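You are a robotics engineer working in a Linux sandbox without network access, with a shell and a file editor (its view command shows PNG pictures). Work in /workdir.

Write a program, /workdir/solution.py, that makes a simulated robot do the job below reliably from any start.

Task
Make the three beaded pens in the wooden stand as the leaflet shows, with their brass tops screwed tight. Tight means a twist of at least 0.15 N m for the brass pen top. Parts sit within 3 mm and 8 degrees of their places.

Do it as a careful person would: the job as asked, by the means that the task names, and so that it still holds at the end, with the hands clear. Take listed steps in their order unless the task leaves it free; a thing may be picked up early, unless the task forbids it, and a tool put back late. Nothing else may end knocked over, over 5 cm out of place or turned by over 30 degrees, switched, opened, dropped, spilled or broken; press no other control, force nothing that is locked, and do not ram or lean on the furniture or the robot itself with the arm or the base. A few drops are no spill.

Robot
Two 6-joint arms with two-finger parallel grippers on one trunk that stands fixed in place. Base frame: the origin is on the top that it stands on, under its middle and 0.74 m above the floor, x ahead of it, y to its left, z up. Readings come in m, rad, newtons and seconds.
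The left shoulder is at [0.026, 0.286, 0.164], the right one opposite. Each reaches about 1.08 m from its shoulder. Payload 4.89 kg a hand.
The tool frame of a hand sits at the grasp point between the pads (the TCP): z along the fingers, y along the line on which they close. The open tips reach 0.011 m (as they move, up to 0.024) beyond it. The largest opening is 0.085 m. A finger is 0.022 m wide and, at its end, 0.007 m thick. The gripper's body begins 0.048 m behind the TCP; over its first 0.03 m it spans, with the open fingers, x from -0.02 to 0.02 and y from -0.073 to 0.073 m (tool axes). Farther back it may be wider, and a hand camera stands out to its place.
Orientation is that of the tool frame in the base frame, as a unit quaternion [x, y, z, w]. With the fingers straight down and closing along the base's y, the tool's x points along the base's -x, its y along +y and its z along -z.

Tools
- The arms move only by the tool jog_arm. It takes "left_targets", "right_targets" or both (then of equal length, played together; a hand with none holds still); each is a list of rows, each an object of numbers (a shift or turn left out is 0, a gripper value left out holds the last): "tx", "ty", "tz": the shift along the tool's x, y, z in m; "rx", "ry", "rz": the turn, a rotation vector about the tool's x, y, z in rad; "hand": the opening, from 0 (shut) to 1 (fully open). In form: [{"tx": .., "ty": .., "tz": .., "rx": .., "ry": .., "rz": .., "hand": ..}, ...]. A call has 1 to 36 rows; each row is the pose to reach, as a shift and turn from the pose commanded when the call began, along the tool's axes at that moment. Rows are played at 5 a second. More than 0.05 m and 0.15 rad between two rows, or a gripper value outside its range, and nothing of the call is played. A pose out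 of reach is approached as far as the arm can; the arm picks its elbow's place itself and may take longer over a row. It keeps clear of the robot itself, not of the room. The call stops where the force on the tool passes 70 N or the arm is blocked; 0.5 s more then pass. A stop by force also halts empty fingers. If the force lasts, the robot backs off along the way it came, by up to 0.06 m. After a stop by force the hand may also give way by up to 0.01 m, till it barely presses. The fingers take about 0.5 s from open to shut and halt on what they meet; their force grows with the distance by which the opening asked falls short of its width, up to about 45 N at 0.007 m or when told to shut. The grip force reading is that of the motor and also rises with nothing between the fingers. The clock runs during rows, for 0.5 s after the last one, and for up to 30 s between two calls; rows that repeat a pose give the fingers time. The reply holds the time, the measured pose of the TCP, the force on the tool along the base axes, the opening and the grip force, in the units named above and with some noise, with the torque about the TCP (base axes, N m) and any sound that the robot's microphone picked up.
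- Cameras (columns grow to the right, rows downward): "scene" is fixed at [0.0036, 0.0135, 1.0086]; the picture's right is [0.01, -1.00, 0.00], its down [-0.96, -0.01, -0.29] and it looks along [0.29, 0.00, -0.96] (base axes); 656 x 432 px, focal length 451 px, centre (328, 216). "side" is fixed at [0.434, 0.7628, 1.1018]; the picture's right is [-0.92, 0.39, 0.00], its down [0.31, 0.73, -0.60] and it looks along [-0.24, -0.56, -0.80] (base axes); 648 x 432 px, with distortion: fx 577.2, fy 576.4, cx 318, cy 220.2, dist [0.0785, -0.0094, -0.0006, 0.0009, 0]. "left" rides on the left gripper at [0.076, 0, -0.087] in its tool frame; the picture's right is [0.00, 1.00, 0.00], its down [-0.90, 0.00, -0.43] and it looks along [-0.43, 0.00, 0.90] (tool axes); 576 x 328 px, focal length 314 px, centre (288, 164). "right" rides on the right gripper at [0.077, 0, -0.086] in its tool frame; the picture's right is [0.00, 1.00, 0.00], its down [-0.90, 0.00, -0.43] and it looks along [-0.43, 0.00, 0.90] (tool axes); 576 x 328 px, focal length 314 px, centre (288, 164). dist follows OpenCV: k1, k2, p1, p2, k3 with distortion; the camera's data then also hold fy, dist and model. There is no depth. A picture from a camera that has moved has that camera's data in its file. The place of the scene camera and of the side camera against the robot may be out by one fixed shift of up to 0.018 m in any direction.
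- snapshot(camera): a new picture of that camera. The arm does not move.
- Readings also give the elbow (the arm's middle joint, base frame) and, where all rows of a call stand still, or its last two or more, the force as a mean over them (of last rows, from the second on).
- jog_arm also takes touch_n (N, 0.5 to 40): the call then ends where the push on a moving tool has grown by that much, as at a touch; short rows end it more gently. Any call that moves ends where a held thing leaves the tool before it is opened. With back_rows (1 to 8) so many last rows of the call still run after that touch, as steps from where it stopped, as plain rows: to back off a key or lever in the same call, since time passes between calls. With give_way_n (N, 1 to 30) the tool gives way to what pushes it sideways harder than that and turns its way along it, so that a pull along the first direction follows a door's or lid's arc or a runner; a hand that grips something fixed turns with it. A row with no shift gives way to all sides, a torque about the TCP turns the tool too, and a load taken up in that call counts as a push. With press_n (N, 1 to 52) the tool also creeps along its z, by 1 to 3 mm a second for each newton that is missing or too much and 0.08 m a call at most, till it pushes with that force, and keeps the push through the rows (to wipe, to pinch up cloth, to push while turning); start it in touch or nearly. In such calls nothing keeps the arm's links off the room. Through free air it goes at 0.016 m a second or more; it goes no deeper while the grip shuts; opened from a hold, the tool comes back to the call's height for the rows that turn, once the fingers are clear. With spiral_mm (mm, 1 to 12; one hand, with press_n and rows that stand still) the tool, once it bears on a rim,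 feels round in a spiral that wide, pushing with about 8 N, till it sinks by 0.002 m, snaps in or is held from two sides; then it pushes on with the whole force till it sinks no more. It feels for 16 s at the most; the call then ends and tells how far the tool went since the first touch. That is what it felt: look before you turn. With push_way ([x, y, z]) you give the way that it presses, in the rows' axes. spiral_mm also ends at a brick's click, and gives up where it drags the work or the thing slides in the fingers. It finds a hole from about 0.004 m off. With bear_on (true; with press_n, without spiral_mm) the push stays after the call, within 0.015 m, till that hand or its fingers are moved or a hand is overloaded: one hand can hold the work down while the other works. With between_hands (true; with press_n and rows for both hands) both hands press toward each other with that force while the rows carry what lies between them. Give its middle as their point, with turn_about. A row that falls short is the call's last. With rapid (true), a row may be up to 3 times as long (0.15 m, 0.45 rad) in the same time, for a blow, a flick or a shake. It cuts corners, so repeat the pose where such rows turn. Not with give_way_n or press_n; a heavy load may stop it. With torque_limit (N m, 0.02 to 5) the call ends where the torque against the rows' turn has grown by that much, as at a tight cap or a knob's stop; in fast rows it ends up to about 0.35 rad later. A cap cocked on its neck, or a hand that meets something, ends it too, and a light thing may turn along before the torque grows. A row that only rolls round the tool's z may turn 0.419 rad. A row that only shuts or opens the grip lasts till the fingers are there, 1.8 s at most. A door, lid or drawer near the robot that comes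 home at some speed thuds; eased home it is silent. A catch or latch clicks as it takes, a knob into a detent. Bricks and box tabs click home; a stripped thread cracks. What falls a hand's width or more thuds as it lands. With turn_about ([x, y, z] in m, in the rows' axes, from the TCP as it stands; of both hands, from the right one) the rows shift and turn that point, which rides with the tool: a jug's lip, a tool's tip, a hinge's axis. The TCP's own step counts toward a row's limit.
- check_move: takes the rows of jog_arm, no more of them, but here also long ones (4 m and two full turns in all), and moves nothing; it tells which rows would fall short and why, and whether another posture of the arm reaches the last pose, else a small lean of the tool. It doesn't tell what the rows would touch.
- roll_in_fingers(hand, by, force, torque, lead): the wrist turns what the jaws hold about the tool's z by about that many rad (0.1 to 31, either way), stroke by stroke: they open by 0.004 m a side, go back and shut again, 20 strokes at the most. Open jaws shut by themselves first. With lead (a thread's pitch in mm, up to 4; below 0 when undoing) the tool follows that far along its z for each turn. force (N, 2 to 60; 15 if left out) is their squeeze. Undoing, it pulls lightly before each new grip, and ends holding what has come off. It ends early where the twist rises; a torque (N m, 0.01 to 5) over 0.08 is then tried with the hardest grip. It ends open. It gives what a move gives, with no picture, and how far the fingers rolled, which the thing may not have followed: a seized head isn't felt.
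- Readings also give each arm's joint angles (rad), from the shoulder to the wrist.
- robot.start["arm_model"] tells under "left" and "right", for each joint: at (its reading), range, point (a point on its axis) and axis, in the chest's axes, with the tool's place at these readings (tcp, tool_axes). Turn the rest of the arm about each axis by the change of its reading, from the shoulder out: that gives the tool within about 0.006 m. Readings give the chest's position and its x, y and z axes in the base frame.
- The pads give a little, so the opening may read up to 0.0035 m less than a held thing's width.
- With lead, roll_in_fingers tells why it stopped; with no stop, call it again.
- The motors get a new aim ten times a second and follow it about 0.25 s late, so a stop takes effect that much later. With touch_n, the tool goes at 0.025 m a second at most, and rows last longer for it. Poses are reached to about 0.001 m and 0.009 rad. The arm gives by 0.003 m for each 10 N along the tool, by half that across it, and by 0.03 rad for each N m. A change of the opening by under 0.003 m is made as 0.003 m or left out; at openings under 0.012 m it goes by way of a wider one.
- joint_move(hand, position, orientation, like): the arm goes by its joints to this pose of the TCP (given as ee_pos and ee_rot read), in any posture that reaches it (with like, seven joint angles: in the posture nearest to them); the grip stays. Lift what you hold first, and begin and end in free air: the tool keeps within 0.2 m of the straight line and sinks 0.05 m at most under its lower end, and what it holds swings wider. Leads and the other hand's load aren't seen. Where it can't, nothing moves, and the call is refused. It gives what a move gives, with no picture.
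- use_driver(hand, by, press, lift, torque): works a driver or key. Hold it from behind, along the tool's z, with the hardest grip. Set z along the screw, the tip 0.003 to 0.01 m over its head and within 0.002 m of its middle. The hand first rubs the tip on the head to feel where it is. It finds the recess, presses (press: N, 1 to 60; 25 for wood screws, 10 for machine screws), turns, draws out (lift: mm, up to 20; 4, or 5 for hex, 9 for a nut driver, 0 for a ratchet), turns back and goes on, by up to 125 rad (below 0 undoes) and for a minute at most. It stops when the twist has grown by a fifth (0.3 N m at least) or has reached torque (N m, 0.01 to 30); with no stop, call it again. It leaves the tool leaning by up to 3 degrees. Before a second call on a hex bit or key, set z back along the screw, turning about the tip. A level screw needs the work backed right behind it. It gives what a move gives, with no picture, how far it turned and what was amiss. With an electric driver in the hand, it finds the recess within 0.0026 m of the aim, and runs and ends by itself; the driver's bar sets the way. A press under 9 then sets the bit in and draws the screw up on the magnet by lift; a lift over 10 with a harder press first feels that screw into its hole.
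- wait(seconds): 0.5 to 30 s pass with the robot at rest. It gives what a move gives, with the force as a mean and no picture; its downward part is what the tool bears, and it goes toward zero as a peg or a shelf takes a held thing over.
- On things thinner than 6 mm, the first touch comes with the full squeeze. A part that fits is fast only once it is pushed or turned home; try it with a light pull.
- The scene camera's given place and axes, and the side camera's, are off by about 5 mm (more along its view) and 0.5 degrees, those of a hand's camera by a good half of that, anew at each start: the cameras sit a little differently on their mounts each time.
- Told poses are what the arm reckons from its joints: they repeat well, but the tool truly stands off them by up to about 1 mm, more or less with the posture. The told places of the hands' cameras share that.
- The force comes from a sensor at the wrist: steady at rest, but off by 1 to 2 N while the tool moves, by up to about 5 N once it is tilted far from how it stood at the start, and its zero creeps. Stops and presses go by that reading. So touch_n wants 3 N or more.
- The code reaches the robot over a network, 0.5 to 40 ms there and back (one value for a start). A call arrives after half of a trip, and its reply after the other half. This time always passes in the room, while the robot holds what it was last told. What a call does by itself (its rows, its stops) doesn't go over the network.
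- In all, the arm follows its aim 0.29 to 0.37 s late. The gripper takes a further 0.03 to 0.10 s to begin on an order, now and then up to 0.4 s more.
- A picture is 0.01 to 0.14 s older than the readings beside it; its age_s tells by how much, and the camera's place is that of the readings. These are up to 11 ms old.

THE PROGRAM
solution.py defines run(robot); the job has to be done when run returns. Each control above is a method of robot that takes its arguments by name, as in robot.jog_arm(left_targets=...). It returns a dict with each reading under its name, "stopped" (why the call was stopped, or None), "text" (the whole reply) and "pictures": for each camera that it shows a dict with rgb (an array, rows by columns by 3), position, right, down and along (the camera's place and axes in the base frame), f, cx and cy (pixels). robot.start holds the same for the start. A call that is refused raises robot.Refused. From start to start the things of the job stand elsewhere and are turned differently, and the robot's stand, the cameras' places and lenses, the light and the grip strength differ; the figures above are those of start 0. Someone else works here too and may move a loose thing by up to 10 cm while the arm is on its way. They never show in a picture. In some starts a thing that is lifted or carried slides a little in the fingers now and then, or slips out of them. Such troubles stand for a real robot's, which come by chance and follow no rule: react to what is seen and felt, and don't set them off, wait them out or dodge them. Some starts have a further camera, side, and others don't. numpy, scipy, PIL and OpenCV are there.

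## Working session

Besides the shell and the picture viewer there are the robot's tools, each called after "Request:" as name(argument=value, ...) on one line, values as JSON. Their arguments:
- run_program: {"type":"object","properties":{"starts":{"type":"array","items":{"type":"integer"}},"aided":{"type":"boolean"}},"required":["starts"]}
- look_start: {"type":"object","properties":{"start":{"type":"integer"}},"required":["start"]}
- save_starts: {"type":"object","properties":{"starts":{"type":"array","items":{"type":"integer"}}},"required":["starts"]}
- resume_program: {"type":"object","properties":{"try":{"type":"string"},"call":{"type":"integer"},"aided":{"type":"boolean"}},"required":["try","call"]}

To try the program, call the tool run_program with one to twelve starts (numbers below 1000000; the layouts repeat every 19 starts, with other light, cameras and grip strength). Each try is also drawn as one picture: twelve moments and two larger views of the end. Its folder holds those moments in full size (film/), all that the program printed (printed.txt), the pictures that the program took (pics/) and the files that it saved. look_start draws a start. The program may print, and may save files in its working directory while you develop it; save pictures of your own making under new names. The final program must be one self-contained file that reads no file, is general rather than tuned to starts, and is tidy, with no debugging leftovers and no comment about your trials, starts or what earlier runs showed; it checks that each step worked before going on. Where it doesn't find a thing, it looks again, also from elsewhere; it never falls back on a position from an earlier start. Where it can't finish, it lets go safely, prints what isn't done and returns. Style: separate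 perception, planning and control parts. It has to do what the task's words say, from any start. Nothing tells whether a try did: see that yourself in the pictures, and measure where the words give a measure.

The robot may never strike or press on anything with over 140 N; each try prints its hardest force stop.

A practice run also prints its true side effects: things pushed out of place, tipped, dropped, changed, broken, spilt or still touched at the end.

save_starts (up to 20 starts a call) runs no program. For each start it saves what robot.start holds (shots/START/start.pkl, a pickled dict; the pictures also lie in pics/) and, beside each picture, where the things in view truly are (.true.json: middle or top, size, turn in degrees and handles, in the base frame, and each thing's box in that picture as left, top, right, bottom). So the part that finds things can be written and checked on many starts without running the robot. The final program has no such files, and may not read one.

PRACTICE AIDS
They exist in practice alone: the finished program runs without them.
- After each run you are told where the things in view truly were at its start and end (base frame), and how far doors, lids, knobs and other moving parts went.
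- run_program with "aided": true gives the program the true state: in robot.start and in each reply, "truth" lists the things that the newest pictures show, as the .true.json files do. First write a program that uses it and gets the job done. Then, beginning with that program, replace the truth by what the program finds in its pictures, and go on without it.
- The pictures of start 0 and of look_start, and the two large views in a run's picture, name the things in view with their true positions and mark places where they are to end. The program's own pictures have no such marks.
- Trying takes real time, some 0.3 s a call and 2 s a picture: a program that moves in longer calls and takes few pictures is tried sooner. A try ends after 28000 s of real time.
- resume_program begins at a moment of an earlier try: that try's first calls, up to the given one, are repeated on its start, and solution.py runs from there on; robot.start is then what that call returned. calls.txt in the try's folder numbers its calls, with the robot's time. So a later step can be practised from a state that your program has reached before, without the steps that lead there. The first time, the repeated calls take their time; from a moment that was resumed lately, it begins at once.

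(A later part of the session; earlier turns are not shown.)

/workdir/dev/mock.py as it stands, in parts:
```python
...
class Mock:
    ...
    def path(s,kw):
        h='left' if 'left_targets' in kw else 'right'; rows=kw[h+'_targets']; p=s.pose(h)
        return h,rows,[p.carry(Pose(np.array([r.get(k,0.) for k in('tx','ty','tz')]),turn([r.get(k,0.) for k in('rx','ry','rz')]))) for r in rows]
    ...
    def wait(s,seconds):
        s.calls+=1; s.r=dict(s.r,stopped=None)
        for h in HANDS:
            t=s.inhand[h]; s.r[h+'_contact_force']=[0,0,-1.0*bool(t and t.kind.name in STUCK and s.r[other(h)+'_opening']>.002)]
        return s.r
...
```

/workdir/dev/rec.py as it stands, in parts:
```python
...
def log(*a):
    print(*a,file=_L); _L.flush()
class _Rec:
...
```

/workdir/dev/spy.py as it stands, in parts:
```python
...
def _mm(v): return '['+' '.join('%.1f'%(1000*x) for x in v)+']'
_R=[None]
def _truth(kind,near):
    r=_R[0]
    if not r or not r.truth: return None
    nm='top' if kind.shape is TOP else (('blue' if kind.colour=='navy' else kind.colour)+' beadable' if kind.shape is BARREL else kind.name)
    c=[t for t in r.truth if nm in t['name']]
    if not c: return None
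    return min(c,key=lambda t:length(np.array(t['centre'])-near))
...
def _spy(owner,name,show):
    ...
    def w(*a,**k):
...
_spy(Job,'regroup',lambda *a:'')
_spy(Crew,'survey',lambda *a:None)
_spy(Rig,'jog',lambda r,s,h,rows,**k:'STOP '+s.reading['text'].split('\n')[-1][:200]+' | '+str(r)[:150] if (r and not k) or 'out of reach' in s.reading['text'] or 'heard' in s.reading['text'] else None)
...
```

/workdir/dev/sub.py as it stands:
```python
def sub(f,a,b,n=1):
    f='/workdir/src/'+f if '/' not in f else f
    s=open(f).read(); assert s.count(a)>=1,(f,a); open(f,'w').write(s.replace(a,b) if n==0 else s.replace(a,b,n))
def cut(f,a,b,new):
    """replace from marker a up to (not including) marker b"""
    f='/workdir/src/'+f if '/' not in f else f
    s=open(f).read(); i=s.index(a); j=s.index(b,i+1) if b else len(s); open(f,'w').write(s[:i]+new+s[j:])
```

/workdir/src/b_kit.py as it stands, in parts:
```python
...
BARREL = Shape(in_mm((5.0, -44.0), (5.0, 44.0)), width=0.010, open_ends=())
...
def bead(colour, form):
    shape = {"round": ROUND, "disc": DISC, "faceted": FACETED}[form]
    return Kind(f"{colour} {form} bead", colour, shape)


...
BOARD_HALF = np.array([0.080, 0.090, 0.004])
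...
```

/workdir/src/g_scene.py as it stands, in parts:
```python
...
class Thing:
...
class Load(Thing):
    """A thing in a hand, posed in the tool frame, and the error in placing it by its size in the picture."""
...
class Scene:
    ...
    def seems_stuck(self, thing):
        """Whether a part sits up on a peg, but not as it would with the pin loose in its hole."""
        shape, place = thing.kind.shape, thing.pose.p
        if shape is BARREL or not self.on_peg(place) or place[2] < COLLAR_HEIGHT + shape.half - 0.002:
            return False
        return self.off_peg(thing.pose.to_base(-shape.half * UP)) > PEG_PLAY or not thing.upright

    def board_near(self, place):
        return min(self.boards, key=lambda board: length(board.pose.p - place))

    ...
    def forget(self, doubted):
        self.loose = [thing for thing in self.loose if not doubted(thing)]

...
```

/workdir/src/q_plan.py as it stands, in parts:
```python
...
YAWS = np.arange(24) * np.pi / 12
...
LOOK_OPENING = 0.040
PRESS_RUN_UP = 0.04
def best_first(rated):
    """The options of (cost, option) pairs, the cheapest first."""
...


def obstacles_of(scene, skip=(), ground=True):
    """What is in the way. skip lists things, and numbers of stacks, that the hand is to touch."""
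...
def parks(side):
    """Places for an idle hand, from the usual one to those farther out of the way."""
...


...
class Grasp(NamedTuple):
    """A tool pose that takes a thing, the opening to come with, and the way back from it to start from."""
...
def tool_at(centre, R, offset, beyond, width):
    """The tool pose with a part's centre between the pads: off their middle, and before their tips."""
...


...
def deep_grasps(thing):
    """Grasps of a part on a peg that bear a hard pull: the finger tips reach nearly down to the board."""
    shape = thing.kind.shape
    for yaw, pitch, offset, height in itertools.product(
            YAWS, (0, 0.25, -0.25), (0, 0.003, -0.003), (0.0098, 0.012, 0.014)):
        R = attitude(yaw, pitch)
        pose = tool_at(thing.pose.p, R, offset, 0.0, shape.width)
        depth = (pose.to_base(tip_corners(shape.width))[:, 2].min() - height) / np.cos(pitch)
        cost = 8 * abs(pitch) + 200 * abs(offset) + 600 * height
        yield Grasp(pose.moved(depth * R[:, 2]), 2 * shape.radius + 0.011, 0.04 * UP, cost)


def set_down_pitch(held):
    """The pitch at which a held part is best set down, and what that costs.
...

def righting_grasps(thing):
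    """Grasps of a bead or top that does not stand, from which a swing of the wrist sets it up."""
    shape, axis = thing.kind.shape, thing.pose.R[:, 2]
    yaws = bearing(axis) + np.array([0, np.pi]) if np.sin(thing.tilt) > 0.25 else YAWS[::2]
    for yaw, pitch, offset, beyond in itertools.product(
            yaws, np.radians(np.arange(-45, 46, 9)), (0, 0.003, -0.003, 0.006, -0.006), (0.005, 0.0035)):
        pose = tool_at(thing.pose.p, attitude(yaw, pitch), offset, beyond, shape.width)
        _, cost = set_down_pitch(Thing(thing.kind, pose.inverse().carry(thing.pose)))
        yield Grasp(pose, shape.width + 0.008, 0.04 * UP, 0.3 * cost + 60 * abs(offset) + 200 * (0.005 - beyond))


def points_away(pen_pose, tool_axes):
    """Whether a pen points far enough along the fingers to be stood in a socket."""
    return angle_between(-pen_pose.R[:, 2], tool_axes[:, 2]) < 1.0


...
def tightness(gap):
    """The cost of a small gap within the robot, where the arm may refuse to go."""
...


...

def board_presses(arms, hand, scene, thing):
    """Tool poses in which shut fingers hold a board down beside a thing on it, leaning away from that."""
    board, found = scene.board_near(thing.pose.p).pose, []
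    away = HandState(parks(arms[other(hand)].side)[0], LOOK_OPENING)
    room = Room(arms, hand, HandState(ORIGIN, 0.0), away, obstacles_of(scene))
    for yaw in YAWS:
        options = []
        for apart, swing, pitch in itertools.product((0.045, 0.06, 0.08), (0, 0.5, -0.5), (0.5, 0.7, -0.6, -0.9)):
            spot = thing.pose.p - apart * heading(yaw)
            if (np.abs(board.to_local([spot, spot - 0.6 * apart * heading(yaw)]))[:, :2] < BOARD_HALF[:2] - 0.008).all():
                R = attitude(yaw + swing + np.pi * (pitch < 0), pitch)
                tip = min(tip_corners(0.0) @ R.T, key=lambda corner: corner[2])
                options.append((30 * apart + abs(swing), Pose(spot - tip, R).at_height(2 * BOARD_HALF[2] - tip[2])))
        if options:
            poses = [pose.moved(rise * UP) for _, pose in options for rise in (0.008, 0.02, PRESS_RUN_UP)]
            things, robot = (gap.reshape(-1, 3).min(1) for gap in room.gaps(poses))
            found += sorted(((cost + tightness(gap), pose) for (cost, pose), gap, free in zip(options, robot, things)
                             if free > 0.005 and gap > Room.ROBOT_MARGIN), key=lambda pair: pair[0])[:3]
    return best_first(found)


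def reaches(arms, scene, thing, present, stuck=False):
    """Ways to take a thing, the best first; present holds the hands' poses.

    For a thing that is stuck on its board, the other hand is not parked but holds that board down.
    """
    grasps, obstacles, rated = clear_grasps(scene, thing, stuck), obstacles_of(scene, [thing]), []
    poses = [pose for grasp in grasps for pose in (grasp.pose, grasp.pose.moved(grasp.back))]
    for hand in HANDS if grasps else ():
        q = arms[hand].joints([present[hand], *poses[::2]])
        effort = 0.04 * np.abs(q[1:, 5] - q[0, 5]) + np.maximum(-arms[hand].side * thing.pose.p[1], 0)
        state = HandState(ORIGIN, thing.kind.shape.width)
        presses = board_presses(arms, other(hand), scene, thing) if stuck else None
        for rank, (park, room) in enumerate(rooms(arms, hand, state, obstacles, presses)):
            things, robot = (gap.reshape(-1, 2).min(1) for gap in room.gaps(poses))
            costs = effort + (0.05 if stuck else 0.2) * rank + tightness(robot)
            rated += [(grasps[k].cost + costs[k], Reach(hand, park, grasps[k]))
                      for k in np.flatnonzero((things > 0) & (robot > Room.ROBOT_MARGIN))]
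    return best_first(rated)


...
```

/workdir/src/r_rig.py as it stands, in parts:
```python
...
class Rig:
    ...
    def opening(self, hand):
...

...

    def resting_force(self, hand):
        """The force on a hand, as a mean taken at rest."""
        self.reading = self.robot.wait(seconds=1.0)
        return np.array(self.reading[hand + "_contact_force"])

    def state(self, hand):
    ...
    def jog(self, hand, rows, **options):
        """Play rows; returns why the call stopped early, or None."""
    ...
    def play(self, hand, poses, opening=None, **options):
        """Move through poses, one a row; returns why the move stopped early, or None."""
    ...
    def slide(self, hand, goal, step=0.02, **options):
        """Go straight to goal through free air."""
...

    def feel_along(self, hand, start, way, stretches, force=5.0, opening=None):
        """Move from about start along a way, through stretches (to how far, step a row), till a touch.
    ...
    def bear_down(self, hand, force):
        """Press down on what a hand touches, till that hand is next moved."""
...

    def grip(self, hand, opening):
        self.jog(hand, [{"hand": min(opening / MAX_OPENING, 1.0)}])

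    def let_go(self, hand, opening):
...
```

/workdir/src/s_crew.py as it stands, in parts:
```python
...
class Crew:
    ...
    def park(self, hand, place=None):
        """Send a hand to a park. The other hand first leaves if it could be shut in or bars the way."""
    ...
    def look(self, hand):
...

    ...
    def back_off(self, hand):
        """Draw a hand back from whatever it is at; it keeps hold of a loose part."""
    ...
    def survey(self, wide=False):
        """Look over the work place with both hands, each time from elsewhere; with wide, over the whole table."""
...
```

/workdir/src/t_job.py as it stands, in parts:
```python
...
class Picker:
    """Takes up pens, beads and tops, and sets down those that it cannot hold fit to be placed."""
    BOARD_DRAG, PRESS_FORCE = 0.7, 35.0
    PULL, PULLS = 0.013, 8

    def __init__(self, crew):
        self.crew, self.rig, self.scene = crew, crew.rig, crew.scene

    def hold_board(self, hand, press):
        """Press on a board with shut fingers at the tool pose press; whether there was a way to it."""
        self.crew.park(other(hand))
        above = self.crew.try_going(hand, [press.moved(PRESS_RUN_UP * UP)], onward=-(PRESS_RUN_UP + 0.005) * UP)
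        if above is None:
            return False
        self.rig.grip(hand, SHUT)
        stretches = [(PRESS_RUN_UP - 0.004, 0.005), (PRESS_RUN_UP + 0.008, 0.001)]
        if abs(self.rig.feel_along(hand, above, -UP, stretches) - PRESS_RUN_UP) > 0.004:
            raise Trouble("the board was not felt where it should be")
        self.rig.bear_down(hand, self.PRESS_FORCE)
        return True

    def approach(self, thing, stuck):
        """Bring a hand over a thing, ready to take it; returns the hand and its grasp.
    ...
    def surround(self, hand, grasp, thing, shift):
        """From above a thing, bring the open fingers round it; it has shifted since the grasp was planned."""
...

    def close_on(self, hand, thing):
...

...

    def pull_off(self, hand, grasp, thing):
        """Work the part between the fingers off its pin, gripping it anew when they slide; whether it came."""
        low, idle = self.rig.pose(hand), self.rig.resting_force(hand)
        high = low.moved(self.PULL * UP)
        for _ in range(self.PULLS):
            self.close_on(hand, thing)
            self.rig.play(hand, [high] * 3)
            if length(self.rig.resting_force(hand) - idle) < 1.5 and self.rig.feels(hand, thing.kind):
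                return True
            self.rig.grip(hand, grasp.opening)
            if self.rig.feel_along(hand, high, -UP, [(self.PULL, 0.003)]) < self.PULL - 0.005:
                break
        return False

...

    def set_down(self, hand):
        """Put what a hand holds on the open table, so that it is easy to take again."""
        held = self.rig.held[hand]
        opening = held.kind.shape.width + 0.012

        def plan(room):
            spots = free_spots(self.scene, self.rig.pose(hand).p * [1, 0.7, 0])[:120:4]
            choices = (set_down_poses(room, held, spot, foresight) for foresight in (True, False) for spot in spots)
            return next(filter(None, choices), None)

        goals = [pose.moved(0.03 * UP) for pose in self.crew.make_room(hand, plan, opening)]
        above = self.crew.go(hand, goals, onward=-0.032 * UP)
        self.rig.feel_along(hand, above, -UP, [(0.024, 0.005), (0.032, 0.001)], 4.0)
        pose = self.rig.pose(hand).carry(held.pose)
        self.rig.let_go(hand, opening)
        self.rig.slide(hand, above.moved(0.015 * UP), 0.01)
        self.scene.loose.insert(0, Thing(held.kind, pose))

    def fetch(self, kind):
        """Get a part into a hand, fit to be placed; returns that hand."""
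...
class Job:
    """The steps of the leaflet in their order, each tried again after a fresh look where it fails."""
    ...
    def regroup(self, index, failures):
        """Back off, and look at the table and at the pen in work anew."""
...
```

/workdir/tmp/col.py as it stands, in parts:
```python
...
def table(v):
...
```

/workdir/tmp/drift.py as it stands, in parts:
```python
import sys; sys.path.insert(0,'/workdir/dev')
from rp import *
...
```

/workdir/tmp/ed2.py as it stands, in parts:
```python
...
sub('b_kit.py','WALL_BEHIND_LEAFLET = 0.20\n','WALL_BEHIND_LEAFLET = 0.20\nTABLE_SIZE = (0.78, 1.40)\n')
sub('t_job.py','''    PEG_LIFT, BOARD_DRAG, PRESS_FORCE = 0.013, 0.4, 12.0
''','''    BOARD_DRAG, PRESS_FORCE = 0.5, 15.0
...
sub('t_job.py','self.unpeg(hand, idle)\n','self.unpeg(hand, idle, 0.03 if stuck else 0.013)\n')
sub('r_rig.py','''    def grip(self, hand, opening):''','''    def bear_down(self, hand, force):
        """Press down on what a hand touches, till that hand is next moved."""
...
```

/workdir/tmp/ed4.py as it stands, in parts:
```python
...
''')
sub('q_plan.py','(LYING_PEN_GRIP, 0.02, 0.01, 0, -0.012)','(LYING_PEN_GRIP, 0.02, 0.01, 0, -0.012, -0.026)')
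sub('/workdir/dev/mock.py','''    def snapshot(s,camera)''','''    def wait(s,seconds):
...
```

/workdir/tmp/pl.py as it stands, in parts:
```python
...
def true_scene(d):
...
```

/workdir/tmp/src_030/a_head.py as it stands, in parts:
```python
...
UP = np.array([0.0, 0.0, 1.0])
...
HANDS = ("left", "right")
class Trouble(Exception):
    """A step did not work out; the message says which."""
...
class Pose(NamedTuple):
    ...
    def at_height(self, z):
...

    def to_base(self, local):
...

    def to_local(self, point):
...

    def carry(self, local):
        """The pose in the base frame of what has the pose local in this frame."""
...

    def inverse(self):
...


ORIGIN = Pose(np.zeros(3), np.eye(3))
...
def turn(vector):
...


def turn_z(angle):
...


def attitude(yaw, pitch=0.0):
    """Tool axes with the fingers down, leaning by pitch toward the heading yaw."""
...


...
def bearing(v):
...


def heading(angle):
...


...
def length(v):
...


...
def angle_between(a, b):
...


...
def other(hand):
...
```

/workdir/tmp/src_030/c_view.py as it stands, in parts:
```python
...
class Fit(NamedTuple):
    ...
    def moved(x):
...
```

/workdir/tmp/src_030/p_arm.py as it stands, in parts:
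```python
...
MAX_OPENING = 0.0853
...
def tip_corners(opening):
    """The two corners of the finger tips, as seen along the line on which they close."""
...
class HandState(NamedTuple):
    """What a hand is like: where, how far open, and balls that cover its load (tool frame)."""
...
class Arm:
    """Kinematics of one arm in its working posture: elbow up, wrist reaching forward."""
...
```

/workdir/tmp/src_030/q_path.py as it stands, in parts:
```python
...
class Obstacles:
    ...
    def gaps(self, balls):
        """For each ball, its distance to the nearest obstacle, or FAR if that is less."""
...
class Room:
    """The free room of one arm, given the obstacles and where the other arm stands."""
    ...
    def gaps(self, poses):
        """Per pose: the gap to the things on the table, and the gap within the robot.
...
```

```bash
cd /workdir; cat > tmp/ed.py <<'EOF'
import sys; sys.path.insert(0,'/workdir/dev')
from sub import *
cut('q_plan.py','def righting_grasps(thing):','def points_away','''def righting_grasps(thing):
    """Grasps of a fallen bead or top: best those from which the wrist sets it up, or else such as serve to move it."""
    shape, axis = thing.kind.shape, thing.pose.R[:, 2]
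    yaws = bearing(axis) + np.array([0, np.pi]) if np.sin(thing.tilt) > 0.25 else YAWS[::2]
    attitudes = [(attitude(yaw, pitch), 0) for yaw in yaws for pitch in np.radians(np.arange(-45, 46, 9))]
    attitudes += [(attitude(yaw), 5) for yaw in YAWS]
    for (R, askew), offset, beyond in itertools.product(attitudes, (0, 0.003, -0.003, 0.006, -0.006), (0.005, 0.0035)):
        pose = tool_at(thing.pose.p, R, offset, beyond, shape.width)
        _, cost = set_down_pitch(Thing(thing.kind, pose.inverse().carry(thing.pose)))
        cost = 0.3 * cost + askew + 60 * abs(offset) + 200 * (0.005 - beyond)
        yield Grasp(pose, shape.width + (0.012 if askew else 0.008), 0.04 * UP, cost)


''')
sub('q_plan.py','YAWS, (0, 0.25, -0.25), (0, 0.003, -0.003), (0.0098, 0.012, 0.014)):','YAWS, (0, 0.15, -0.15), (0, 0.003, -0.003), (0.0098, 0.012)):')
sub('q_plan.py','cost = 8 * abs(pitch) + 200 * abs(offset) + 600 * height','cost = 25 * abs(pitch) + 400 * abs(offset) + 1500 * (height - 0.0098)')
cut('q_plan.py','def board_presses(','def reaches(','''def leverage(board, press, pull):
    """What share of a force that presses a board down at one place can pull at another before the board tips."""
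    insets = [BOARD_HALF[:2] + np.outer((1, -1), board.to_local(place)[:2]) for place in (press, pull)]
    return (insets[0] / np.maximum(insets[1], 0.001)).min()


def board_presses(arms, hand, scene, thing):
    """Tool poses in which shut fingers hold a board down beside a thing on it, leaning away from that."""
    board, found = scene.board_near(thing.pose.p).pose, []
    away = HandState(parks(arms[other(hand)].side)[0], LOOK_OPENING)
    room = Room(arms, hand, HandState(ORIGIN, 0.0), away, obstacles_of(scene))
    for yaw in YAWS:
        options = []
        for apart, swing, pitch in itertools.product((0.035, 0.045, 0.06, 0.08), (0, 0.5, -0.5), (0.5, 0.7, -0.6, -0.9)):
            spot = thing.pose.p - apart * heading(yaw)
            share = leverage(board, spot, thing.pose.p)
            if share > 0.3:
                R = attitude(yaw + swing + np.pi * (pitch < 0), pitch)
                tip = min(tip_corners(0.0) @ R.T, key=lambda corner: corner[2])
                pose = Pose(spot - tip, R).at_height(2 * BOARD_HALF[2] - tip[2])
                options.append((10 * max(0.6 - share, 0) + 10 * abs(apart - 0.05) + abs(swing), pose))
        if options:
            poses = [pose.moved(rise * UP) for _, pose in options for rise in (0.008, 0.02, PRESS_RUN_UP)]
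            things, robot = (gap.reshape(-1, 3).min(1) for gap in room.gaps(poses))
            found += sorted(((cost + tightness(gap), pose) for (cost, pose), gap, free in zip(options, robot, things)
                             if free > 0.005 and gap > Room.ROBOT_MARGIN), key=lambda pair: pair[0])[:4]
    return best_first(found)


''')
sub('r_rig.py','''    def resting_force(self, hand):
        """The force on a hand, as a mean taken at rest."""
        self.reading = self.robot.wait(seconds=1.0)
        return np.array(self.reading[hand + "_contact_force"])
''','''    def force(self, hand):
        return np.array(self.reading[hand + "_contact_force"])

    def resting_force(self, hand):
        """The force on a hand, as a mean taken at rest."""
        self.reading = self.robot.wait(seconds=1.0)
        return self.force(hand)
''')
sub('r_rig.py','''    def grip(self, hand, opening):
        self.jog(hand, [{"hand": min(opening / MAX_OPENING, 1.0)}])
''','''    def grip(self, hand, opening, rows=1):
        self.jog(hand, [{"hand": min(opening / MAX_OPENING, 1.0)}] * rows)
''')
sub('t_job.py','''    BOARD_DRAG, PRESS_FORCE = 0.7, 35.0
    PULL, PULLS = 0.013, 8
''','''    BOARD_DRAG, PRESS_FORCE, FIRM_PULL = 0.7, 45.0, 6.0
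''')
sub('t_job.py','''        """Press on a board with shut fingers at the tool pose press; whether there was a way to it."""''','''        """Set shut fingers on a board at the tool pose press; whether there was a way to it."""''')
cut('t_job.py','    def pull_off(self','    def set_down(self','''    def tug(self, hand, low, idle):
        """Pull a gripped part up from the tool pose low, and on while the fingers hold it firmly; whether it came.

        idle is the force on the hand with nothing in it.
        """
        self.rig.play(hand, [low.moved(0.0095 * UP)] * 3)
        for _ in range(6):
            pose = self.rig.pose(hand)
            if (idle - self.rig.force(hand))[2] < self.FIRM_PULL or pose.p[2] > low.p[2] + 0.012:
                break
            self.rig.play(hand, [pose.moved(0.003 * UP)] * 2)
        for _ in range(3):
            if length(self.rig.resting_force(hand) - idle) > 1.5 or self.rig.opening(hand) < 0.004:
                return False
            self.rig.play(hand, [self.rig.pose(hand).moved(0.003 * UP)] * 2)
        return self.rig.opening(hand) > 0.004

    def pull_off(self, hand, grasp, thing):
        """Work the part between the fingers off its pin, gripping it anew when they slide; whether it came."""
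        low, idle = self.rig.pose(hand), self.rig.resting_force(hand)
        for _ in range(14):
            self.close_on(hand, thing)
            if self.tug(hand, low, idle):
                return True
            self.rig.grip(hand, grasp.opening, rows=4)
            self.rig.bear_down(other(hand), self.PRESS_FORCE)
            rise = self.rig.pose(hand).p[2] - low.p[2]
            if self.rig.feel_along(hand, low.moved(rise * UP), -UP, [(rise, 0.003)]) < rise - 0.003:
                break
        return False

    def free(self, thing):
        """Get a stuck part off its peg, and set it down on the table."""
        hand, grasp = self.approach(thing, stuck=True)
        self.surround(hand, grasp, thing, np.zeros(3))
        low = self.rig.pose(hand)
        if self.pull_off(hand, grasp, thing):
            self.rig.held[hand] = Load(thing.kind, Pose(low.to_local(thing.pose.p) * [1, 0, 1], low.R.T))
        self.rig.slide(hand, low.moved(grasp.back), 0.005)
        self.crew.back_off(other(hand))
        if not self.rig.held[hand]:
            raise Trouble(f"the {thing.kind.name} does not come off its peg")
        self.scene.forget(lambda loose: loose is thing)
        self.set_down(hand)

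''')
sub('t_job.py','''        """Set shut fingers on a board at the tool pose press; whether there was a way to it."""''','''        """Press on a board with shut fingers at the tool pose press; whether there was a way to it."""''')
sub('/workdir/dev/spy.py',"_spy(Crew,'survey',lambda *a:None)","_spy(Crew,'survey',lambda *a,**k:None)")
EOF
python3 tmp/ed.py
cat > dev/e19.py <<'EOF'

_T=[None]
def _note(self,hand,low,tag):
    rig=self.rig; r=rig.reading; self.crew.look(hand); tr=_truth(_T[0].kind,_T[0].pose.p)
    log(' ',tag,'dz %.1f'%(1000*(rig.pose(hand).p-low.p)[2]),'F',r[hand+'_contact_force'],'op %.1f'%(1000*rig.opening(hand)),tr and 'z %.0f tilt %s it %s'%(1000*tr['centre'][2],tr.get('tilt'),_mm(rig.pose(hand).to_local(tr['centre']))))
_tug=Picker.tug; _po=Picker.pull_off
def _tug2(self,hand,low,idle):
    d=1000*(self.rig.pose(hand).p-low.p)[2]; n=_R[0].n; r=_tug(self,hand,low,idle); _note(self,hand,low,'pull from %.1f calls %d'%(d,_R[0].n-n)); return r
def _po2(self,hand,grasp,thing):
    _T[0]=thing; tip=min(self.rig.pose(other(hand)).to_base(tip_corners(0.)),key=lambda c:c[2])
    log('VARIANT pitch %.2f tip %.1f lever %.2f'%(angle_between(grasp.pose.R[:,2],-UP),1000*grasp.pose.to_base(tip_corners(.018))[:,2].min(),leverage(self.scene.board_near(thing.pose.p).pose,tip,thing.pose.p)))
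    return _po(self,hand,grasp,thing)
Picker.tug=_tug2; Picker.pull_off=_po2
def run(robot):
    _R[0]=r=_Rec(robot)
    try:
        job=Job(r); c=job.crew; c.rise(); c.survey()
        kind=bead('red','round') if c.scene.stand.p[1]>-.06 else bead('blue','round')
        for n in range(3):
            try:
                if n: job.regroup(0,1)
                h=job.picker.fetch(kind); log('FETCHED',h); break
            except Trouble as e: log('GAVE UP',e)
    except Exception: log(_tb.format_exc()); print(_tb.format_exc()[-300:])
    log('END calls %d t %.0f'%(r.n,r.t))
EOF
dev/build.sh dev/e19.py; cat > tmp/dg.py <<'EOF'
import sys,time; sys.path.insert(0,'/workdir/tmp'); sys.path.insert(0,'/workdir/dev')
import lib, pl
from lib import *
for k in (6,11):
    d=pl.D[k]; d['k']=k; w=pl.true_scene(d); arms={h:Arm(h,d['start']) for h in HANDS}
    for t in w.loose:
        if t.kind.shape is not BARREL and w.seems_stuck(t):
            t0=time.time(); ws=reaches(arms,w,t,{h:parks(arms[h].side)[0] for h in HANDS},True)
            lev=lambda x:leverage(w.board_near(t.pose.p).pose,min(x.park.to_base(tip_corners(0.)),key=lambda c:c[2]),t.pose.p)
            print(k,t.kind.name,len(ws),'%.1fs'%(time.time()-t0),['%s c%.1f h%.1f p%.2f l%.2f'%(x.hand,x.grasp.cost,1000*x.grasp.pose.to_base(tip_corners(.018))[:,2].min(),angle_between(x.grasp.pose.R[:,2],-UP),lev(x)) for x in ws[:5]])
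d=pl.D[11]; w=pl.true_scene(d); t=[t for t in w.loose if t.kind==bead('blue','round')][0]
for yaw in (0,1,2):
    t.pose=Pose(np.array([.261,.239,.009]),turn_z(yaw)@turn([0,1.15,0])); t0=time.time(); ws=reaches(arms,w,t,{h:parks(arms[h].side)[0] for h in HANDS}); print(len(ws),ws and ws[0].grasp.cost,time.time()-t0)
EOF
OMP_NUM_THREADS=1 python3 tmp/dg.py
```

```text
6 red round bead 57 5.9s ['left c4.5 h9.8 p0.15 l0.70', 'left c4.4 h9.8 p0.15 l0.73', 'left c4.6 h9.8 p0.15 l0.62', 'left c5.2 h9.8 p0.15 l0.70', 'left c4.9 h9.8 p0.15 l0.62']
11 blue round bead 66 4.3s ['right c1.0 h9.8 p0.00 l0.56', 'right c1.0 h9.8 p0.00 l0.56', 'right c1.1 h9.8 p0.00 l0.56', 'right c1.1 h9.8 p0.00 l0.56', 'right c0.8 h9.8 p0.00 l0.56']
11 brass top 19 1.8s ['left c1.2 h9.8 p0.00 l0.47', 'right c0.9 h9.8 p0.00 l0.33', 'left c4.8 h9.8 p0.15 l0.47', 'right c0.9 h9.8 p0.00 l0.33', 'left c5.1 h9.8 p0.15 l0.47']
108 2.1699909520387566 1.186633825302124
15 13.828004958857125 1.327800989151001
15 14.252424310806106 1.6334102153778076
```

Request:
run_program(starts=[6,25,44,11,30,49], aided=true)

```text
start 6: the program ran to its end; ended at 249 s after 146 calls; force stops 0; side effects: pn bead00 is still touched; picture: runs/032_start6/film.png
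truly, at the start (base frame, m): wooden pen stand middle [0.337, -0.026, 0.02], turned 55.0 degrees; red round bead middle [0.344, 0.288, 0.021], turned 154.0 degrees; white disc bead middle [0.404, 0.172, 0.018], turned -89.0 degrees; green faceted bead middle [0.457, 0.091, 0.007], turned -135.0 degrees; gold beadable pen middle [0.39, -0.35, 0.075], turned -90.0 degrees; teal faceted bead middle [0.256, 0.179, 0.007], turned -133.0 degrees; blue round bead middle [0.212, 0.255, 0.008], turned 124.0 degrees; orange disc bead middle [0.402, 0.232, 0.018], turned -89.0 degrees; pink beadable pen middle [0.39, -0.23, 0.075], turned -90.0 degrees; yellow disc bead middle [0.292, 0.23, 0.018], turned -89.0 degrees; purple faceted bead middle [0.313, 0.362, 0.007], turned 117.0 degrees; pink round bead middle [0.363, 0.197, 0.016], turned -79.0 degrees; blue beadable pen middle [0.39, -0.29, 0.075], turned -90.0 degrees; brass pen top middle [0.371, -0.164, 0.008], turned -145.0 degrees; brass pen top middle [0.358, -0.326, 0.016], turned -74.0 degrees; brass pen top middle [0.326, -0.283, 0.016], turned 152.0 degrees
truly, at the end (base frame, m): wooden pen stand middle [0.361, -0.105, 0.02], turned 45.0 degrees; red round bead middle [0.229, 0.051, 0.078], turned 160.0 degrees; white disc bead middle [0.438, 0.152, 0.005], turned -143.0 degrees; green faceted bead middle [0.457, 0.091, 0.007], turned -135.0 degrees; gold beadable pen middle [0.39, -0.35, 0.075], turned -90.0 degrees; teal faceted bead middle [0.205, 0.199, 0.007], turned -86.0 degrees; blue round bead middle [0.212, 0.255, 0.008], turned 124.0 degrees; orange disc bead middle [0.308, -0.076, 0.005], turned 77.0 degrees; pink beadable pen middle [0.39, -0.23, 0.075], turned -90.0 degrees; yellow disc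 bead middle [0.28, -0.12, 0.005], turned 117.0 degrees; purple faceted bead middle [0.313, 0.362, 0.007], turned 117.0 degrees; pink round bead middle [0.217, 0.066, 0.009], turned 175.0 degrees; blue beadable pen middle [0.39, -0.29, 0.075], turned -90.0 degrees; brass pen top middle [0.371, -0.164, 0.008], turned -145.0 degrees; brass pen top middle [0.358, -0.326, 0.016], turned -74.0 degrees; brass pen top middle [0.326, -0.283, 0.016], turned 152.0 degrees

start 25: the program ran to its end; ended at 169 s after 95 calls; force stops 0; side effects: pn bead00 is still touched; picture: runs/032_start25/film.png
truly, at the start (base frame, m): wooden pen stand middle [0.337, -0.026, 0.02], turned 55.0 degrees; red round bead middle [0.344, 0.288, 0.021], turned 154.0 degrees; white disc bead middle [0.404, 0.172, 0.018], turned -89.0 degrees; green faceted bead middle [0.457, 0.091, 0.007], turned -135.0 degrees; gold beadable pen middle [0.39, -0.35, 0.075], turned -90.0 degrees; teal faceted bead middle [0.256, 0.179, 0.007], turned -133.0 degrees; blue round bead middle [0.212, 0.255, 0.008], turned 124.0 degrees; orange disc bead middle [0.402, 0.232, 0.018], turned -89.0 degrees; pink beadable pen middle [0.39, -0.23, 0.075], turned -90.0 degrees; yellow disc bead middle [0.292, 0.23, 0.018], turned -89.0 degrees; purple faceted bead middle [0.313, 0.362, 0.007], turned 117.0 degrees; pink round bead middle [0.363, 0.197, 0.016], turned -79.0 degrees; blue beadable pen middle [0.39, -0.29, 0.075], turned -90.0 degrees; brass pen top middle [0.371, -0.164, 0.008], turned -145.0 degrees; brass pen top middle [0.358, -0.326, 0.016], turned -74.0 degrees; brass pen top middle [0.326, -0.283, 0.016], turned 152.0 degrees
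truly, at the end (base frame, m): wooden pen stand middle [0.367, -0.09, 0.02], turned 48.0 degrees; red round bead middle [0.221, 0.035, 0.062], turned -147.0 degrees; white disc bead middle [0.348, 0.038, 0.025], turned -7.0 degrees; green faceted bead middle [0.46, 0.091, 0.007], turned -129.0 degrees; gold beadable pen middle [0.39, -0.35, 0.075], turned -90.0 degrees; teal faceted bead middle [0.235, 0.184, 0.007], turned -100.0 degrees; orange disc bead middle [0.296, 0.064, 0.041], turned -3.0 degrees; pink beadable pen middle [0.39, -0.23, 0.075], turned -90.0 degrees; yellow disc bead middle [0.246, -0.035, 0.041], turned -55.0 degrees; purple faceted bead middle [0.313, 0.362, 0.007], turned 117.0 degrees; pink round bead middle [0.264, -0.08, 0.008], turned 10.0 degrees; blue beadable pen middle [0.39, -0.29, 0.075], turned -90.0 degrees; brass pen top middle [0.371, -0.164, 0.008], turned -145.0 degrees; brass pen top middle [0.358, -0.326, 0.016], turned -74.0 degrees; brass pen top middle [0.326, -0.283, 0.016], turned 152.0 degrees; bead board middle [0.269, 0.016, 0.033], turned -27.0 degrees

start 44: the program ran to its end; ended at 176 s after 100 calls; force stops 1, the hardest at 70 N; side effects: pn bead00 is still touched; picture: runs/032_start44/film.png
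truly, at the start (base frame, m): wooden pen stand middle [0.337, -0.026, 0.02], turned 55.0 degrees; red round bead middle [0.344, 0.288, 0.021], turned 154.0 degrees; white disc bead middle [0.404, 0.172, 0.018], turned -89.0 degrees; green faceted bead middle [0.457, 0.091, 0.007], turned -135.0 degrees; gold beadable pen middle [0.39, -0.35, 0.075], turned -90.0 degrees; teal faceted bead middle [0.256, 0.179, 0.007], turned -133.0 degrees; blue round bead middle [0.212, 0.255, 0.008], turned 124.0 degrees; orange disc bead middle [0.402, 0.232, 0.018], turned -89.0 degrees; pink beadable pen middle [0.39, -0.23, 0.075], turned -90.0 degrees; yellow disc bead middle [0.292, 0.23, 0.018], turned -89.0 degrees; purple faceted bead middle [0.313, 0.362, 0.007], turned 117.0 degrees; pink round bead middle [0.363, 0.197, 0.016], turned -79.0 degrees; blue beadable pen middle [0.39, -0.29, 0.075], turned -90.0 degrees; brass pen top middle [0.371, -0.164, 0.008], turned -145.0 degrees; brass pen top middle [0.358, -0.326, 0.016], turned -74.0 degrees; brass pen top middle [0.326, -0.283, 0.016], turned 152.0 degrees
truly, at the end (base frame, m): wooden pen stand middle [0.337, -0.026, 0.02], turned 55.0 degrees; red round bead middle [0.221, 0.04, 0.048], turned -107.0 degrees; white disc bead middle [0.405, 0.174, 0.018], turned -89.0 degrees; green faceted bead middle [0.457, 0.091, 0.007], turned -135.0 degrees; gold beadable pen middle [0.39, -0.35, 0.075], turned -90.0 degrees; teal faceted bead middle [0.256, 0.179, 0.007], turned -133.0 degrees; blue round bead middle [0.212, 0.255, 0.008], turned 124.0 degrees; orange disc bead middle [0.403, 0.234, 0.018], turned -88.0 degrees; pink beadable pen middle [0.39, -0.23, 0.075], turned -90.0 degrees; yellow disc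 bead middle [0.293, 0.231, 0.018], turned -89.0 degrees; purple faceted bead middle [0.313, 0.362, 0.007], turned 117.0 degrees; pink round bead middle [0.364, 0.199, 0.016], turned -78.0 degrees; blue beadable pen middle [0.39, -0.29, 0.075], turned -90.0 degrees; brass pen top middle [0.371, -0.164, 0.008], turned -145.0 degrees; brass pen top middle [0.358, -0.326, 0.016], turned -74.0 degrees; brass pen top middle [0.326, -0.283, 0.016], turned 152.0 degrees

start 11: the program ran to its end; ended at 215 s after 123 calls; force stops 0; side effects: pn bead11 is still touched; picture: runs/032_start11/film.png
truly, at the start (base frame, m): wooden pen stand middle [0.342, -0.093, 0.02], turned 90.0 degrees; red round bead middle [0.343, 0.19, 0.016], turned 87.0 degrees; white disc bead middle [0.405, 0.12, 0.018], turned -90.0 degrees; green faceted bead middle [0.273, 0.308, 0.007], turned 168.0 degrees; gold beadable pen middle [0.39, -0.4, 0.075], turned -90.0 degrees; teal faceted bead middle [0.493, 0.274, 0.007], turned 53.0 degrees; blue round bead middle [0.298, 0.239, 0.021], turned -128.0 degrees; orange disc bead middle [0.405, 0.18, 0.018], turned -90.0 degrees; pink beadable pen middle [0.39, -0.28, 0.075], turned -90.0 degrees; yellow disc bead middle [0.295, 0.18, 0.018], turned -90.0 degrees; purple faceted bead middle [0.275, 0.055, 0.007], turned 108.0 degrees; pink round bead middle [0.353, 0.147, 0.016], turned -96.0 degrees; blue beadable pen middle [0.39, -0.34, 0.075], turned -90.0 degrees; brass pen top middle [0.232, -0.375, 0.008], turned 85.0 degrees; brass pen top middle [0.307, -0.284, 0.022], turned 65.0 degrees; brass pen top middle [0.335, -0.34, 0.016], turned 13.0 degrees
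truly, at the end (base frame, m): wooden pen stand middle [0.342, -0.093, 0.02], turned 90.0 degrees; red round bead middle [0.344, 0.19, 0.016], turned 87.0 degrees; white disc bead middle [0.406, 0.12, 0.018], turned -90.0 degrees; green faceted bead middle [0.273, 0.308, 0.007], turned 168.0 degrees; gold beadable pen middle [0.39, -0.4, 0.075], turned -90.0 degrees; teal faceted bead middle [0.493, 0.274, 0.007], turned 53.0 degrees; blue round bead middle [0.38, 0.382, 0.048], turned -22.0 degrees; orange disc bead middle [0.406, 0.18, 0.018], turned -90.0 degrees; pink beadable pen middle [0.39, -0.28, 0.075], turned -90.0 degrees; yellow disc bead middle [0.296, 0.181, 0.018], turned -90.0 degrees; purple faceted bead middle [0.275, 0.055, 0.007], turned 108.0 degrees; pink round bead middle [0.354, 0.147, 0.016], turned -96.0 degrees; blue beadable pen middle [0.39, -0.34, 0.075], turned -90.0 degrees; brass pen top middle [0.232, -0.375, 0.008], turned 85.0 degrees; brass pen top middle [0.307, -0.284, 0.022], turned 65.0 degrees; brass pen top middle [0.335, -0.34, 0.016], turned 13.0 degrees

start 30: the program ran to its end; ended at 307 s after 178 calls; force stops 0; side effects: pn bead11 is still touched; picture: runs/032_start30/film.png
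truly, at the start (base frame, m): wooden pen stand middle [0.342, -0.093, 0.02], turned 90.0 degrees; red round bead middle [0.343, 0.19, 0.016], turned 87.0 degrees; white disc bead middle [0.405, 0.12, 0.018], turned -90.0 degrees; green faceted bead middle [0.273, 0.308, 0.007], turned 168.0 degrees; gold beadable pen middle [0.39, -0.4, 0.075], turned -90.0 degrees; teal faceted bead middle [0.493, 0.274, 0.007], turned 53.0 degrees; blue round bead middle [0.298, 0.239, 0.021], turned -128.0 degrees; orange disc bead middle [0.405, 0.18, 0.018], turned -90.0 degrees; pink beadable pen middle [0.39, -0.28, 0.075], turned -90.0 degrees; yellow disc bead middle [0.295, 0.18, 0.018], turned -90.0 degrees; purple faceted bead middle [0.275, 0.055, 0.007], turned 108.0 degrees; pink round bead middle [0.353, 0.147, 0.016], turned -96.0 degrees; blue beadable pen middle [0.39, -0.34, 0.075], turned -90.0 degrees; brass pen top middle [0.232, -0.375, 0.008], turned 85.0 degrees; brass pen top middle [0.307, -0.284, 0.022], turned 65.0 degrees; brass pen top middle [0.335, -0.34, 0.016], turned 13.0 degrees
truly, at the end (base frame, m): wooden pen stand middle [0.342, -0.093, 0.02], turned 90.0 degrees; red round bead middle [0.343, 0.191, 0.016], turned 88.0 degrees; white disc bead middle [0.405, 0.122, 0.018], turned -90.0 degrees; green faceted bead middle [0.273, 0.308, 0.007], turned 168.0 degrees; gold beadable pen middle [0.39, -0.4, 0.075], turned -90.0 degrees; teal faceted bead middle [0.493, 0.274, 0.007], turned 53.0 degrees; blue round bead middle [0.22, 0.161, 0.047], turned -95.0 degrees; orange disc bead middle [0.405, 0.182, 0.018], turned -90.0 degrees; pink beadable pen middle [0.39, -0.28, 0.075], turned -90.0 degrees; yellow disc bead middle [0.295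, 0.181, 0.018], turned -90.0 degrees; purple faceted bead middle [0.275, 0.055, 0.007], turned 108.0 degrees; pink round bead middle [0.353, 0.148, 0.016], turned -96.0 degrees; blue beadable pen middle [0.39, -0.34, 0.075], turned -90.0 degrees; brass pen top middle [0.232, -0.375, 0.008], turned 85.0 degrees; brass pen top middle [0.307, -0.284, 0.022], turned 65.0 degrees; brass pen top middle [0.335, -0.34, 0.016], turned 13.0 degrees

start 49: the program ran to its end; ended at 399 s after 215 calls; force stops 0; side effects: pn bead11 is still touched; picture: runs/032_start49/film.png
truly, at the start (base frame, m): wooden pen stand middle [0.342, -0.093, 0.02], turned 90.0 degrees; red round bead middle [0.343, 0.19, 0.016], turned 87.0 degrees; white disc bead middle [0.405, 0.12, 0.018], turned -90.0 degrees; green faceted bead middle [0.273, 0.308, 0.007], turned 168.0 degrees; gold beadable pen middle [0.39, -0.4, 0.075], turned -90.0 degrees; teal faceted bead middle [0.493, 0.274, 0.007], turned 53.0 degrees; blue round bead middle [0.298, 0.239, 0.021], turned -128.0 degrees; orange disc bead middle [0.405, 0.18, 0.018], turned -90.0 degrees; pink beadable pen middle [0.39, -0.28, 0.075], turned -90.0 degrees; yellow disc bead middle [0.295, 0.18, 0.018], turned -90.0 degrees; purple faceted bead middle [0.275, 0.055, 0.007], turned 108.0 degrees; pink round bead middle [0.353, 0.147, 0.016], turned -96.0 degrees; blue beadable pen middle [0.39, -0.34, 0.075], turned -90.0 degrees; brass pen top middle [0.232, -0.375, 0.008], turned 85.0 degrees; brass pen top middle [0.307, -0.284, 0.022], turned 65.0 degrees; brass pen top middle [0.335, -0.34, 0.016], turned 13.0 degrees
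truly, at the end (base frame, m): wooden pen stand middle [0.342, -0.093, 0.02], turned 90.0 degrees; red round bead middle [0.344, 0.189, 0.016], turned 89.0 degrees; white disc bead middle [0.41, 0.121, 0.018], turned -89.0 degrees; green faceted bead middle [0.273, 0.308, 0.007], turned 168.0 degrees; gold beadable pen middle [0.39, -0.4, 0.075], turned -90.0 degrees; teal faceted bead middle [0.493, 0.274, 0.007], turned 53.0 degrees; blue round bead middle [0.44, 0.38, 0.047], turned 99.0 degrees; orange disc bead middle [0.407, 0.18, 0.018], turned -88.0 degrees; pink beadable pen middle [0.39, -0.28, 0.075], turned -90.0 degrees; yellow disc bead middle [0.297, 0.176, 0.018], turned -89.0 degrees; purple faceted bead middle [0.275, 0.055, 0.007], turned 108.0 degrees; pink round bead middle [0.355, 0.146, 0.016], turned -95.0 degrees; blue beadable pen middle [0.39, -0.34, 0.075], turned -90.0 degrees; brass pen top middle [0.232, -0.375, 0.008], turned 85.0 degrees; brass pen top middle [0.307, -0.284, 0.022], turned 65.0 degrees; brass pen top middle [0.335, -0.34, 0.016], turned 13.0 degrees
```

```bash
cd /workdir; for d in runs/032*; do echo == $d; grep -E "VARIANT|pull from|STOP|CAME|STUCK|GAVE|FETCH|seems|TROUBLE|set_down|Error" $d/log.txt | cut -c1-125 | head -30; done; grep -E "resting|bear_down|feel_along|pull" runs/032_start25/log.txt | cut -c1-130 | head -30
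```

```text
== runs/032_start11
  #31 t66 seems_stuck True blue round bead mouth off 3.0 z 21.3 tilt 5
VARIANT pitch 0.00 tip 9.8 lever 0.49
  pull from -0.4 calls 3 dz 13.7 F [0.0, 0.6, 1.9] op 17.3 z 25 tilt 21 it [0.4 0.3 23.0]
  pull from 0.1 calls 2 dz 7.9 F [2.2, 5.2, -4.8] op 16.8 z 25 tilt 24 it [-0.6 0.3 17.2]
  pull from 1.9 calls 2 dz 7.9 F [4.9, 7.3, -5.8] op 17.3 z 25 tilt 34 it [0.3 -0.1 17.2]
  pull from 1.9 calls 11 dz 30.9 F [0.1, -0.1, -0.2] op 17.3 z 47 tilt 47 it [0.5 -0.5 18.2]
  #78 t140 pull_off CAME
  #88 t160 set_down 
  #108 t194 set_down 
FETCHED left
== runs/032_start25
  #33 t69 seems_stuck True red round bead mouth off 4.0 z 21.3 tilt 5
VARIANT pitch 0.00 tip 9.8 lever 0.71
  pull from -0.3 calls 4 dz 18.6 F [2.1, 0.2, 4.8] op 0.0 z 21 tilt 0 it [3.1 -0.7 32.1]
  pull from 0.3 calls 2 dz 8.8 F [0.1, -0.4, -1.9] op 16.8 z 27 tilt 2 it [3.2 -0.6 16.3]
  pull from 0.2 calls 7 dz 17.9 F [-0.4, 0.3, -0.9] op 17.2 z 37 tilt 6 it [2.5 0.3 15.4]
  #70 t132 pull_off CAME
  #80 t152 set_down 
FETCHED left
== runs/032_start30
  #31 t65 seems_stuck True blue round bead mouth off 3.7 z 21.4 tilt 6
VARIANT pitch 0.00 tip 9.8 lever 0.48
  pull from -1.0 calls 2 dz 9.0 F [3.0, 3.4, -6.2] op 17.5 z 24 tilt 23 it [1.9 0.2 19.7]
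  pull from 1.8 calls 2 dz 8.8 F [3.7, 5.9, -3.3] op 18.0 z 24 tilt 34 it [3.4 -0.0 19.5]
  pull from 0.7 calls 5 dz 23.0 F [-3.2, 2.5, 16.3] op 0.0 z 25 tilt 44 it [6.2 3.8 32.7]
  pull from -2.6 calls 2 dz 8.1 F [-0.8, 0.9, -2.4] op 17.5 z 25 tilt 36 it [4.6 -0.1 17.8]
  pull from -0.9 calls 4 dz 12.6 F [1.2, 4.1, -10.6] op 18.0 z 26 tilt 38 it [4.1 0.1 21.3]
  pull from 3.0 calls 4 dz 12.7 F [1.5, 4.7, -7.6] op 17.5 z 26 tilt 45 it [5.0 -0.4 21.4]
  pull from 2.8 calls 5 dz 23.7 F [-1.3, 1.7, 16.4] op 0.0 z 26 tilt 44 it [7.6 0.7 32.4]
  pull from -2.6 calls 5 dz 18.0 F [-0.7, 0.3, 0.0] op 18.0 z 32 tilt 40 it [4.3 0.3 20.7]
  #113 t188 pull_off TROUBLE the fingers missed the blue round bead
GAVE UP the fingers missed the blue round bead
  #114 t190 jog STOP stopped in row 5 (left hand): the held thing left the tool; the commanded pose is now the measured one |
  #163 t286 set_down 
FETCHED left
== runs/032_start44
  #31 t65 seems_stuck True red round bead mouth off 3.6 z 21.4 tilt 6
VARIANT pitch 0.00 tip 9.8 lever 0.73
  pull from 0.2 calls 4 dz 20.2 F [-1.4, 1.0, -0.7] op 0.0 z 22 tilt 12 it [-2.9 1.0 32.5]
  #57 t114 jog STOP stopped in row 2 (left hand): the held thing left the tool; the commanded pose is now the measured one | 
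  pull from -1.0 calls 5 dz 22.6 F [0.9, -0.1, 0.5] op 0.0 z 24 tilt 16 it [-3.4 -2.6 32.9]
  pull from -1.3 calls 10 dz 27.6 F [0.0, 0.2, -0.1] op 17.0 z 40 tilt 14 it [-2.3 0.1 21.9]
  #74 t134 pull_off CAME
  #85 t159 set_down 
FETCHED left
== runs/032_start49
  #31 t65 seems_stuck True blue round bead mouth off 3.5 z 21.4 tilt 6
VARIANT pitch 0.00 tip 9.8 lever 0.57
  #45 t100 jog STOP stopped in row 2 (right hand): the held thing left the tool; the commanded pose is now the measured one |
  pull from -0.4 calls 4 dz 19.8 F [0.4, 0.0, 0.2] op 0.0 z 21 tilt 0 it [4.3 2.5 33.0]
  pull from -1.8 calls 2 dz 7.8 F [-3.8, -4.9, -4.1] op 17.3 z 22 tilt 2 it [2.0 0.2 20.0]
  #57 t118 pull_off STILL STUCK
GAVE UP the blue round bead does not come off its peg
  #92 t188 seems_stuck True blue round bead mouth off 4.7 z 21.0 tilt 0
VARIANT pitch 0.00 tip 9.8 lever 0.55
  pull from -0.1 calls 2 dz 7.7 F [-0.4, -3.3, -6.3] op 17.9 z 22 tilt 16 it [-0.9 0.5 19.9]
  #114 t234 jog STOP stopped in row 2 (right hand): the held thing left the tool; the commanded pose is now the measured one 
  pull from 1.4 calls 4 dz 21.5 F [0.1, -0.3, -0.4] op 0.0 z 23 tilt 16 it [-1.3 2.4 32.7]
  #123 t246 jog STOP stopped in row 2 (right hand): the held thing left the tool; the commanded pose is now the measured one 
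  pull from -0.3 calls 4 dz 21.1 F [0.0, -0.1, -0.1] op 0.0 z 22 tilt 16 it [-0.4 1.8 33.3]
  pull from -0.6 calls 2 dz 8.3 F [-1.3, -5.0, -3.1] op 17.9 z 22 tilt 21 it [-0.0 0.2 20.5]
  #139 t268 jog STOP stopped in row 2 (right hand): the held thing left the tool; the commanded pose is now the measured one 
  pull from 0.0 calls 4 dz 21.9 F [0.2, -0.2, 0.3] op 0.0 z 23 tilt 37 it [-1.7 1.8 33.1]
  pull from -1.5 calls 3 dz 23.1 F [0.6, 0.1, 7.0] op 0.0 z 25 tilt 62 it [-7.2 2.0 32.3]
  pull from -1.0 calls 9 dz 23.1 F [0.6, -0.3, -0.1] op 17.7 z 41 tilt 65 it [-4.4 0.1 16.3]
  #163 t301 pull_off CAME
  #175 t332 set_down 
  #200 t379 set_down 
FETCHED left
== runs/032_start6
  #33 t69 seems_stuck True red round bead mouth off 3.9 z 21.3 tilt 5
VARIANT pitch 0.00 tip 9.8 lever 0.71
  pull from -0.4 calls 4 dz 20.7 F [-1.9, -1.6, 20.4] op 0.0 z 23 tilt 15 it [2.2 -0.7 32.3]
  pull from 0.0 calls 2 dz 8.9 F [0.2, 0.0, -1.4] op 16.8 z 31 tilt 15 it [2.8 0.3 12.5]
  pull from -0.6 calls 2 dz 9.8 F [-0.1, -0.2, -1.1] op 17.3 z 33 tilt 25 it [2.2 -0.3 11.4]
  pull from 0.0 calls 2 dz 9.1 F [-0.1, 0.1, -0.9] op 17.3 z 32 tilt 37 it [0.9 -0.1 11.7]
  pull from -0.3 calls 2 dz 10.0 F [-0.6, 0.3, -1.1] op 16.8 z 33 tilt 51 it [2.0 0.3 11.6]
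  pull from 2.7 calls 2 dz 9.7 F [0.4, -0.2, -1.5] op 17.3 z 33 tilt 62 it [4.0 -0.2 11.3]
  pull from 0.2 calls 7 dz 17.9 F [-0.2, -0.1, -1.2] op 17.3 z 40 tilt 65 it [4.0 -0.3 12.5]
  #98 t172 pull_off CAME
  #107 t190 set_down 
  #129 t223 set_down 
FETCHED left
  #39 t92 feel_along right went 40.4 of 48.0 z 31.3 off [-0.3 0.0] F [0.5, 0.3, 3.5] stopped in row 18 
  #40 t93 bear_down right F [0.9, 0.8, 2.4] z 31.8 stopped in row 4 (right hand): the arm was blocked (forearm on something outsid
  #44 t100 feel_along left went 33.7 of 34.0 z 34.5 off [0.0 -0.0] F [-0.3, 0.0, 0.3] 
  #45 t101 resting_force left [-0.4  0.1  0.1] z 34.5 op 28.3
  #50 t107 resting_force left [2.1 0.2 4.8] z 53.1 op 0.0
  pull from -0.3 calls 4 dz 18.6 F [2.1, 0.2, 4.8] op 0.0 z 21 tilt 0 it [3.1 -0.7 32.1]
  #53 t111 bear_down right F [0.6, 0.8, 1.8] z 45.8 stopped in row 3 (right hand): the arm was blocked (forearm on something outsi
  #54 t113 feel_along left went 18.3 of 18.8 z 35.0 off [0.4 -0.0] F [0.1, -0.2, 0.1] 
  #57 t117 resting_force left [ 0.1 -0.4 -1.9] z 43.3 op 16.8
  pull from 0.3 calls 2 dz 8.8 F [0.1, -0.4, -1.9] op 16.8 z 27 tilt 2 it [3.2 -0.6 16.3]
  #60 t121 bear_down right F [0.7, 0.6, 1.8] z 47.0 stopped in row 5 (right hand): the arm was blocked (forearm on something outsi
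  #61 t123 feel_along left went 8.4 of 8.7 z 34.8 off [0.1 -0.2] F [0.0, 0.1, -0.1] 
  #64 t126 resting_force left [-0.1  0.3 -0.8] z 43.7 op 17.2
  #66 t129 resting_force left [ 0.2  0.1 -0.9] z 46.7 op 17.2
  #68 t131 resting_force left [-0.4 -0.3 -0.8] z 49.4 op 17.2
  pull from 0.2 calls 7 dz 17.9 F [-0.4, 0.3, -0.9] op 17.2 z 37 tilt 6 it [2.5 0.3 15.4]
  #70 t132 pull_off CAME
  #78 t149 feel_along left went 14.2 of 32.0 z 40.2 off [-0.5 -0.0] F [-0.3, -0.3, -0.7] stopped in row 6 (
  #92 t166 feel_along left went 34.4 of 34.0 z 39.9 off [0.0 -0.3] F [-0.1, 0.0, 0.3] 
```

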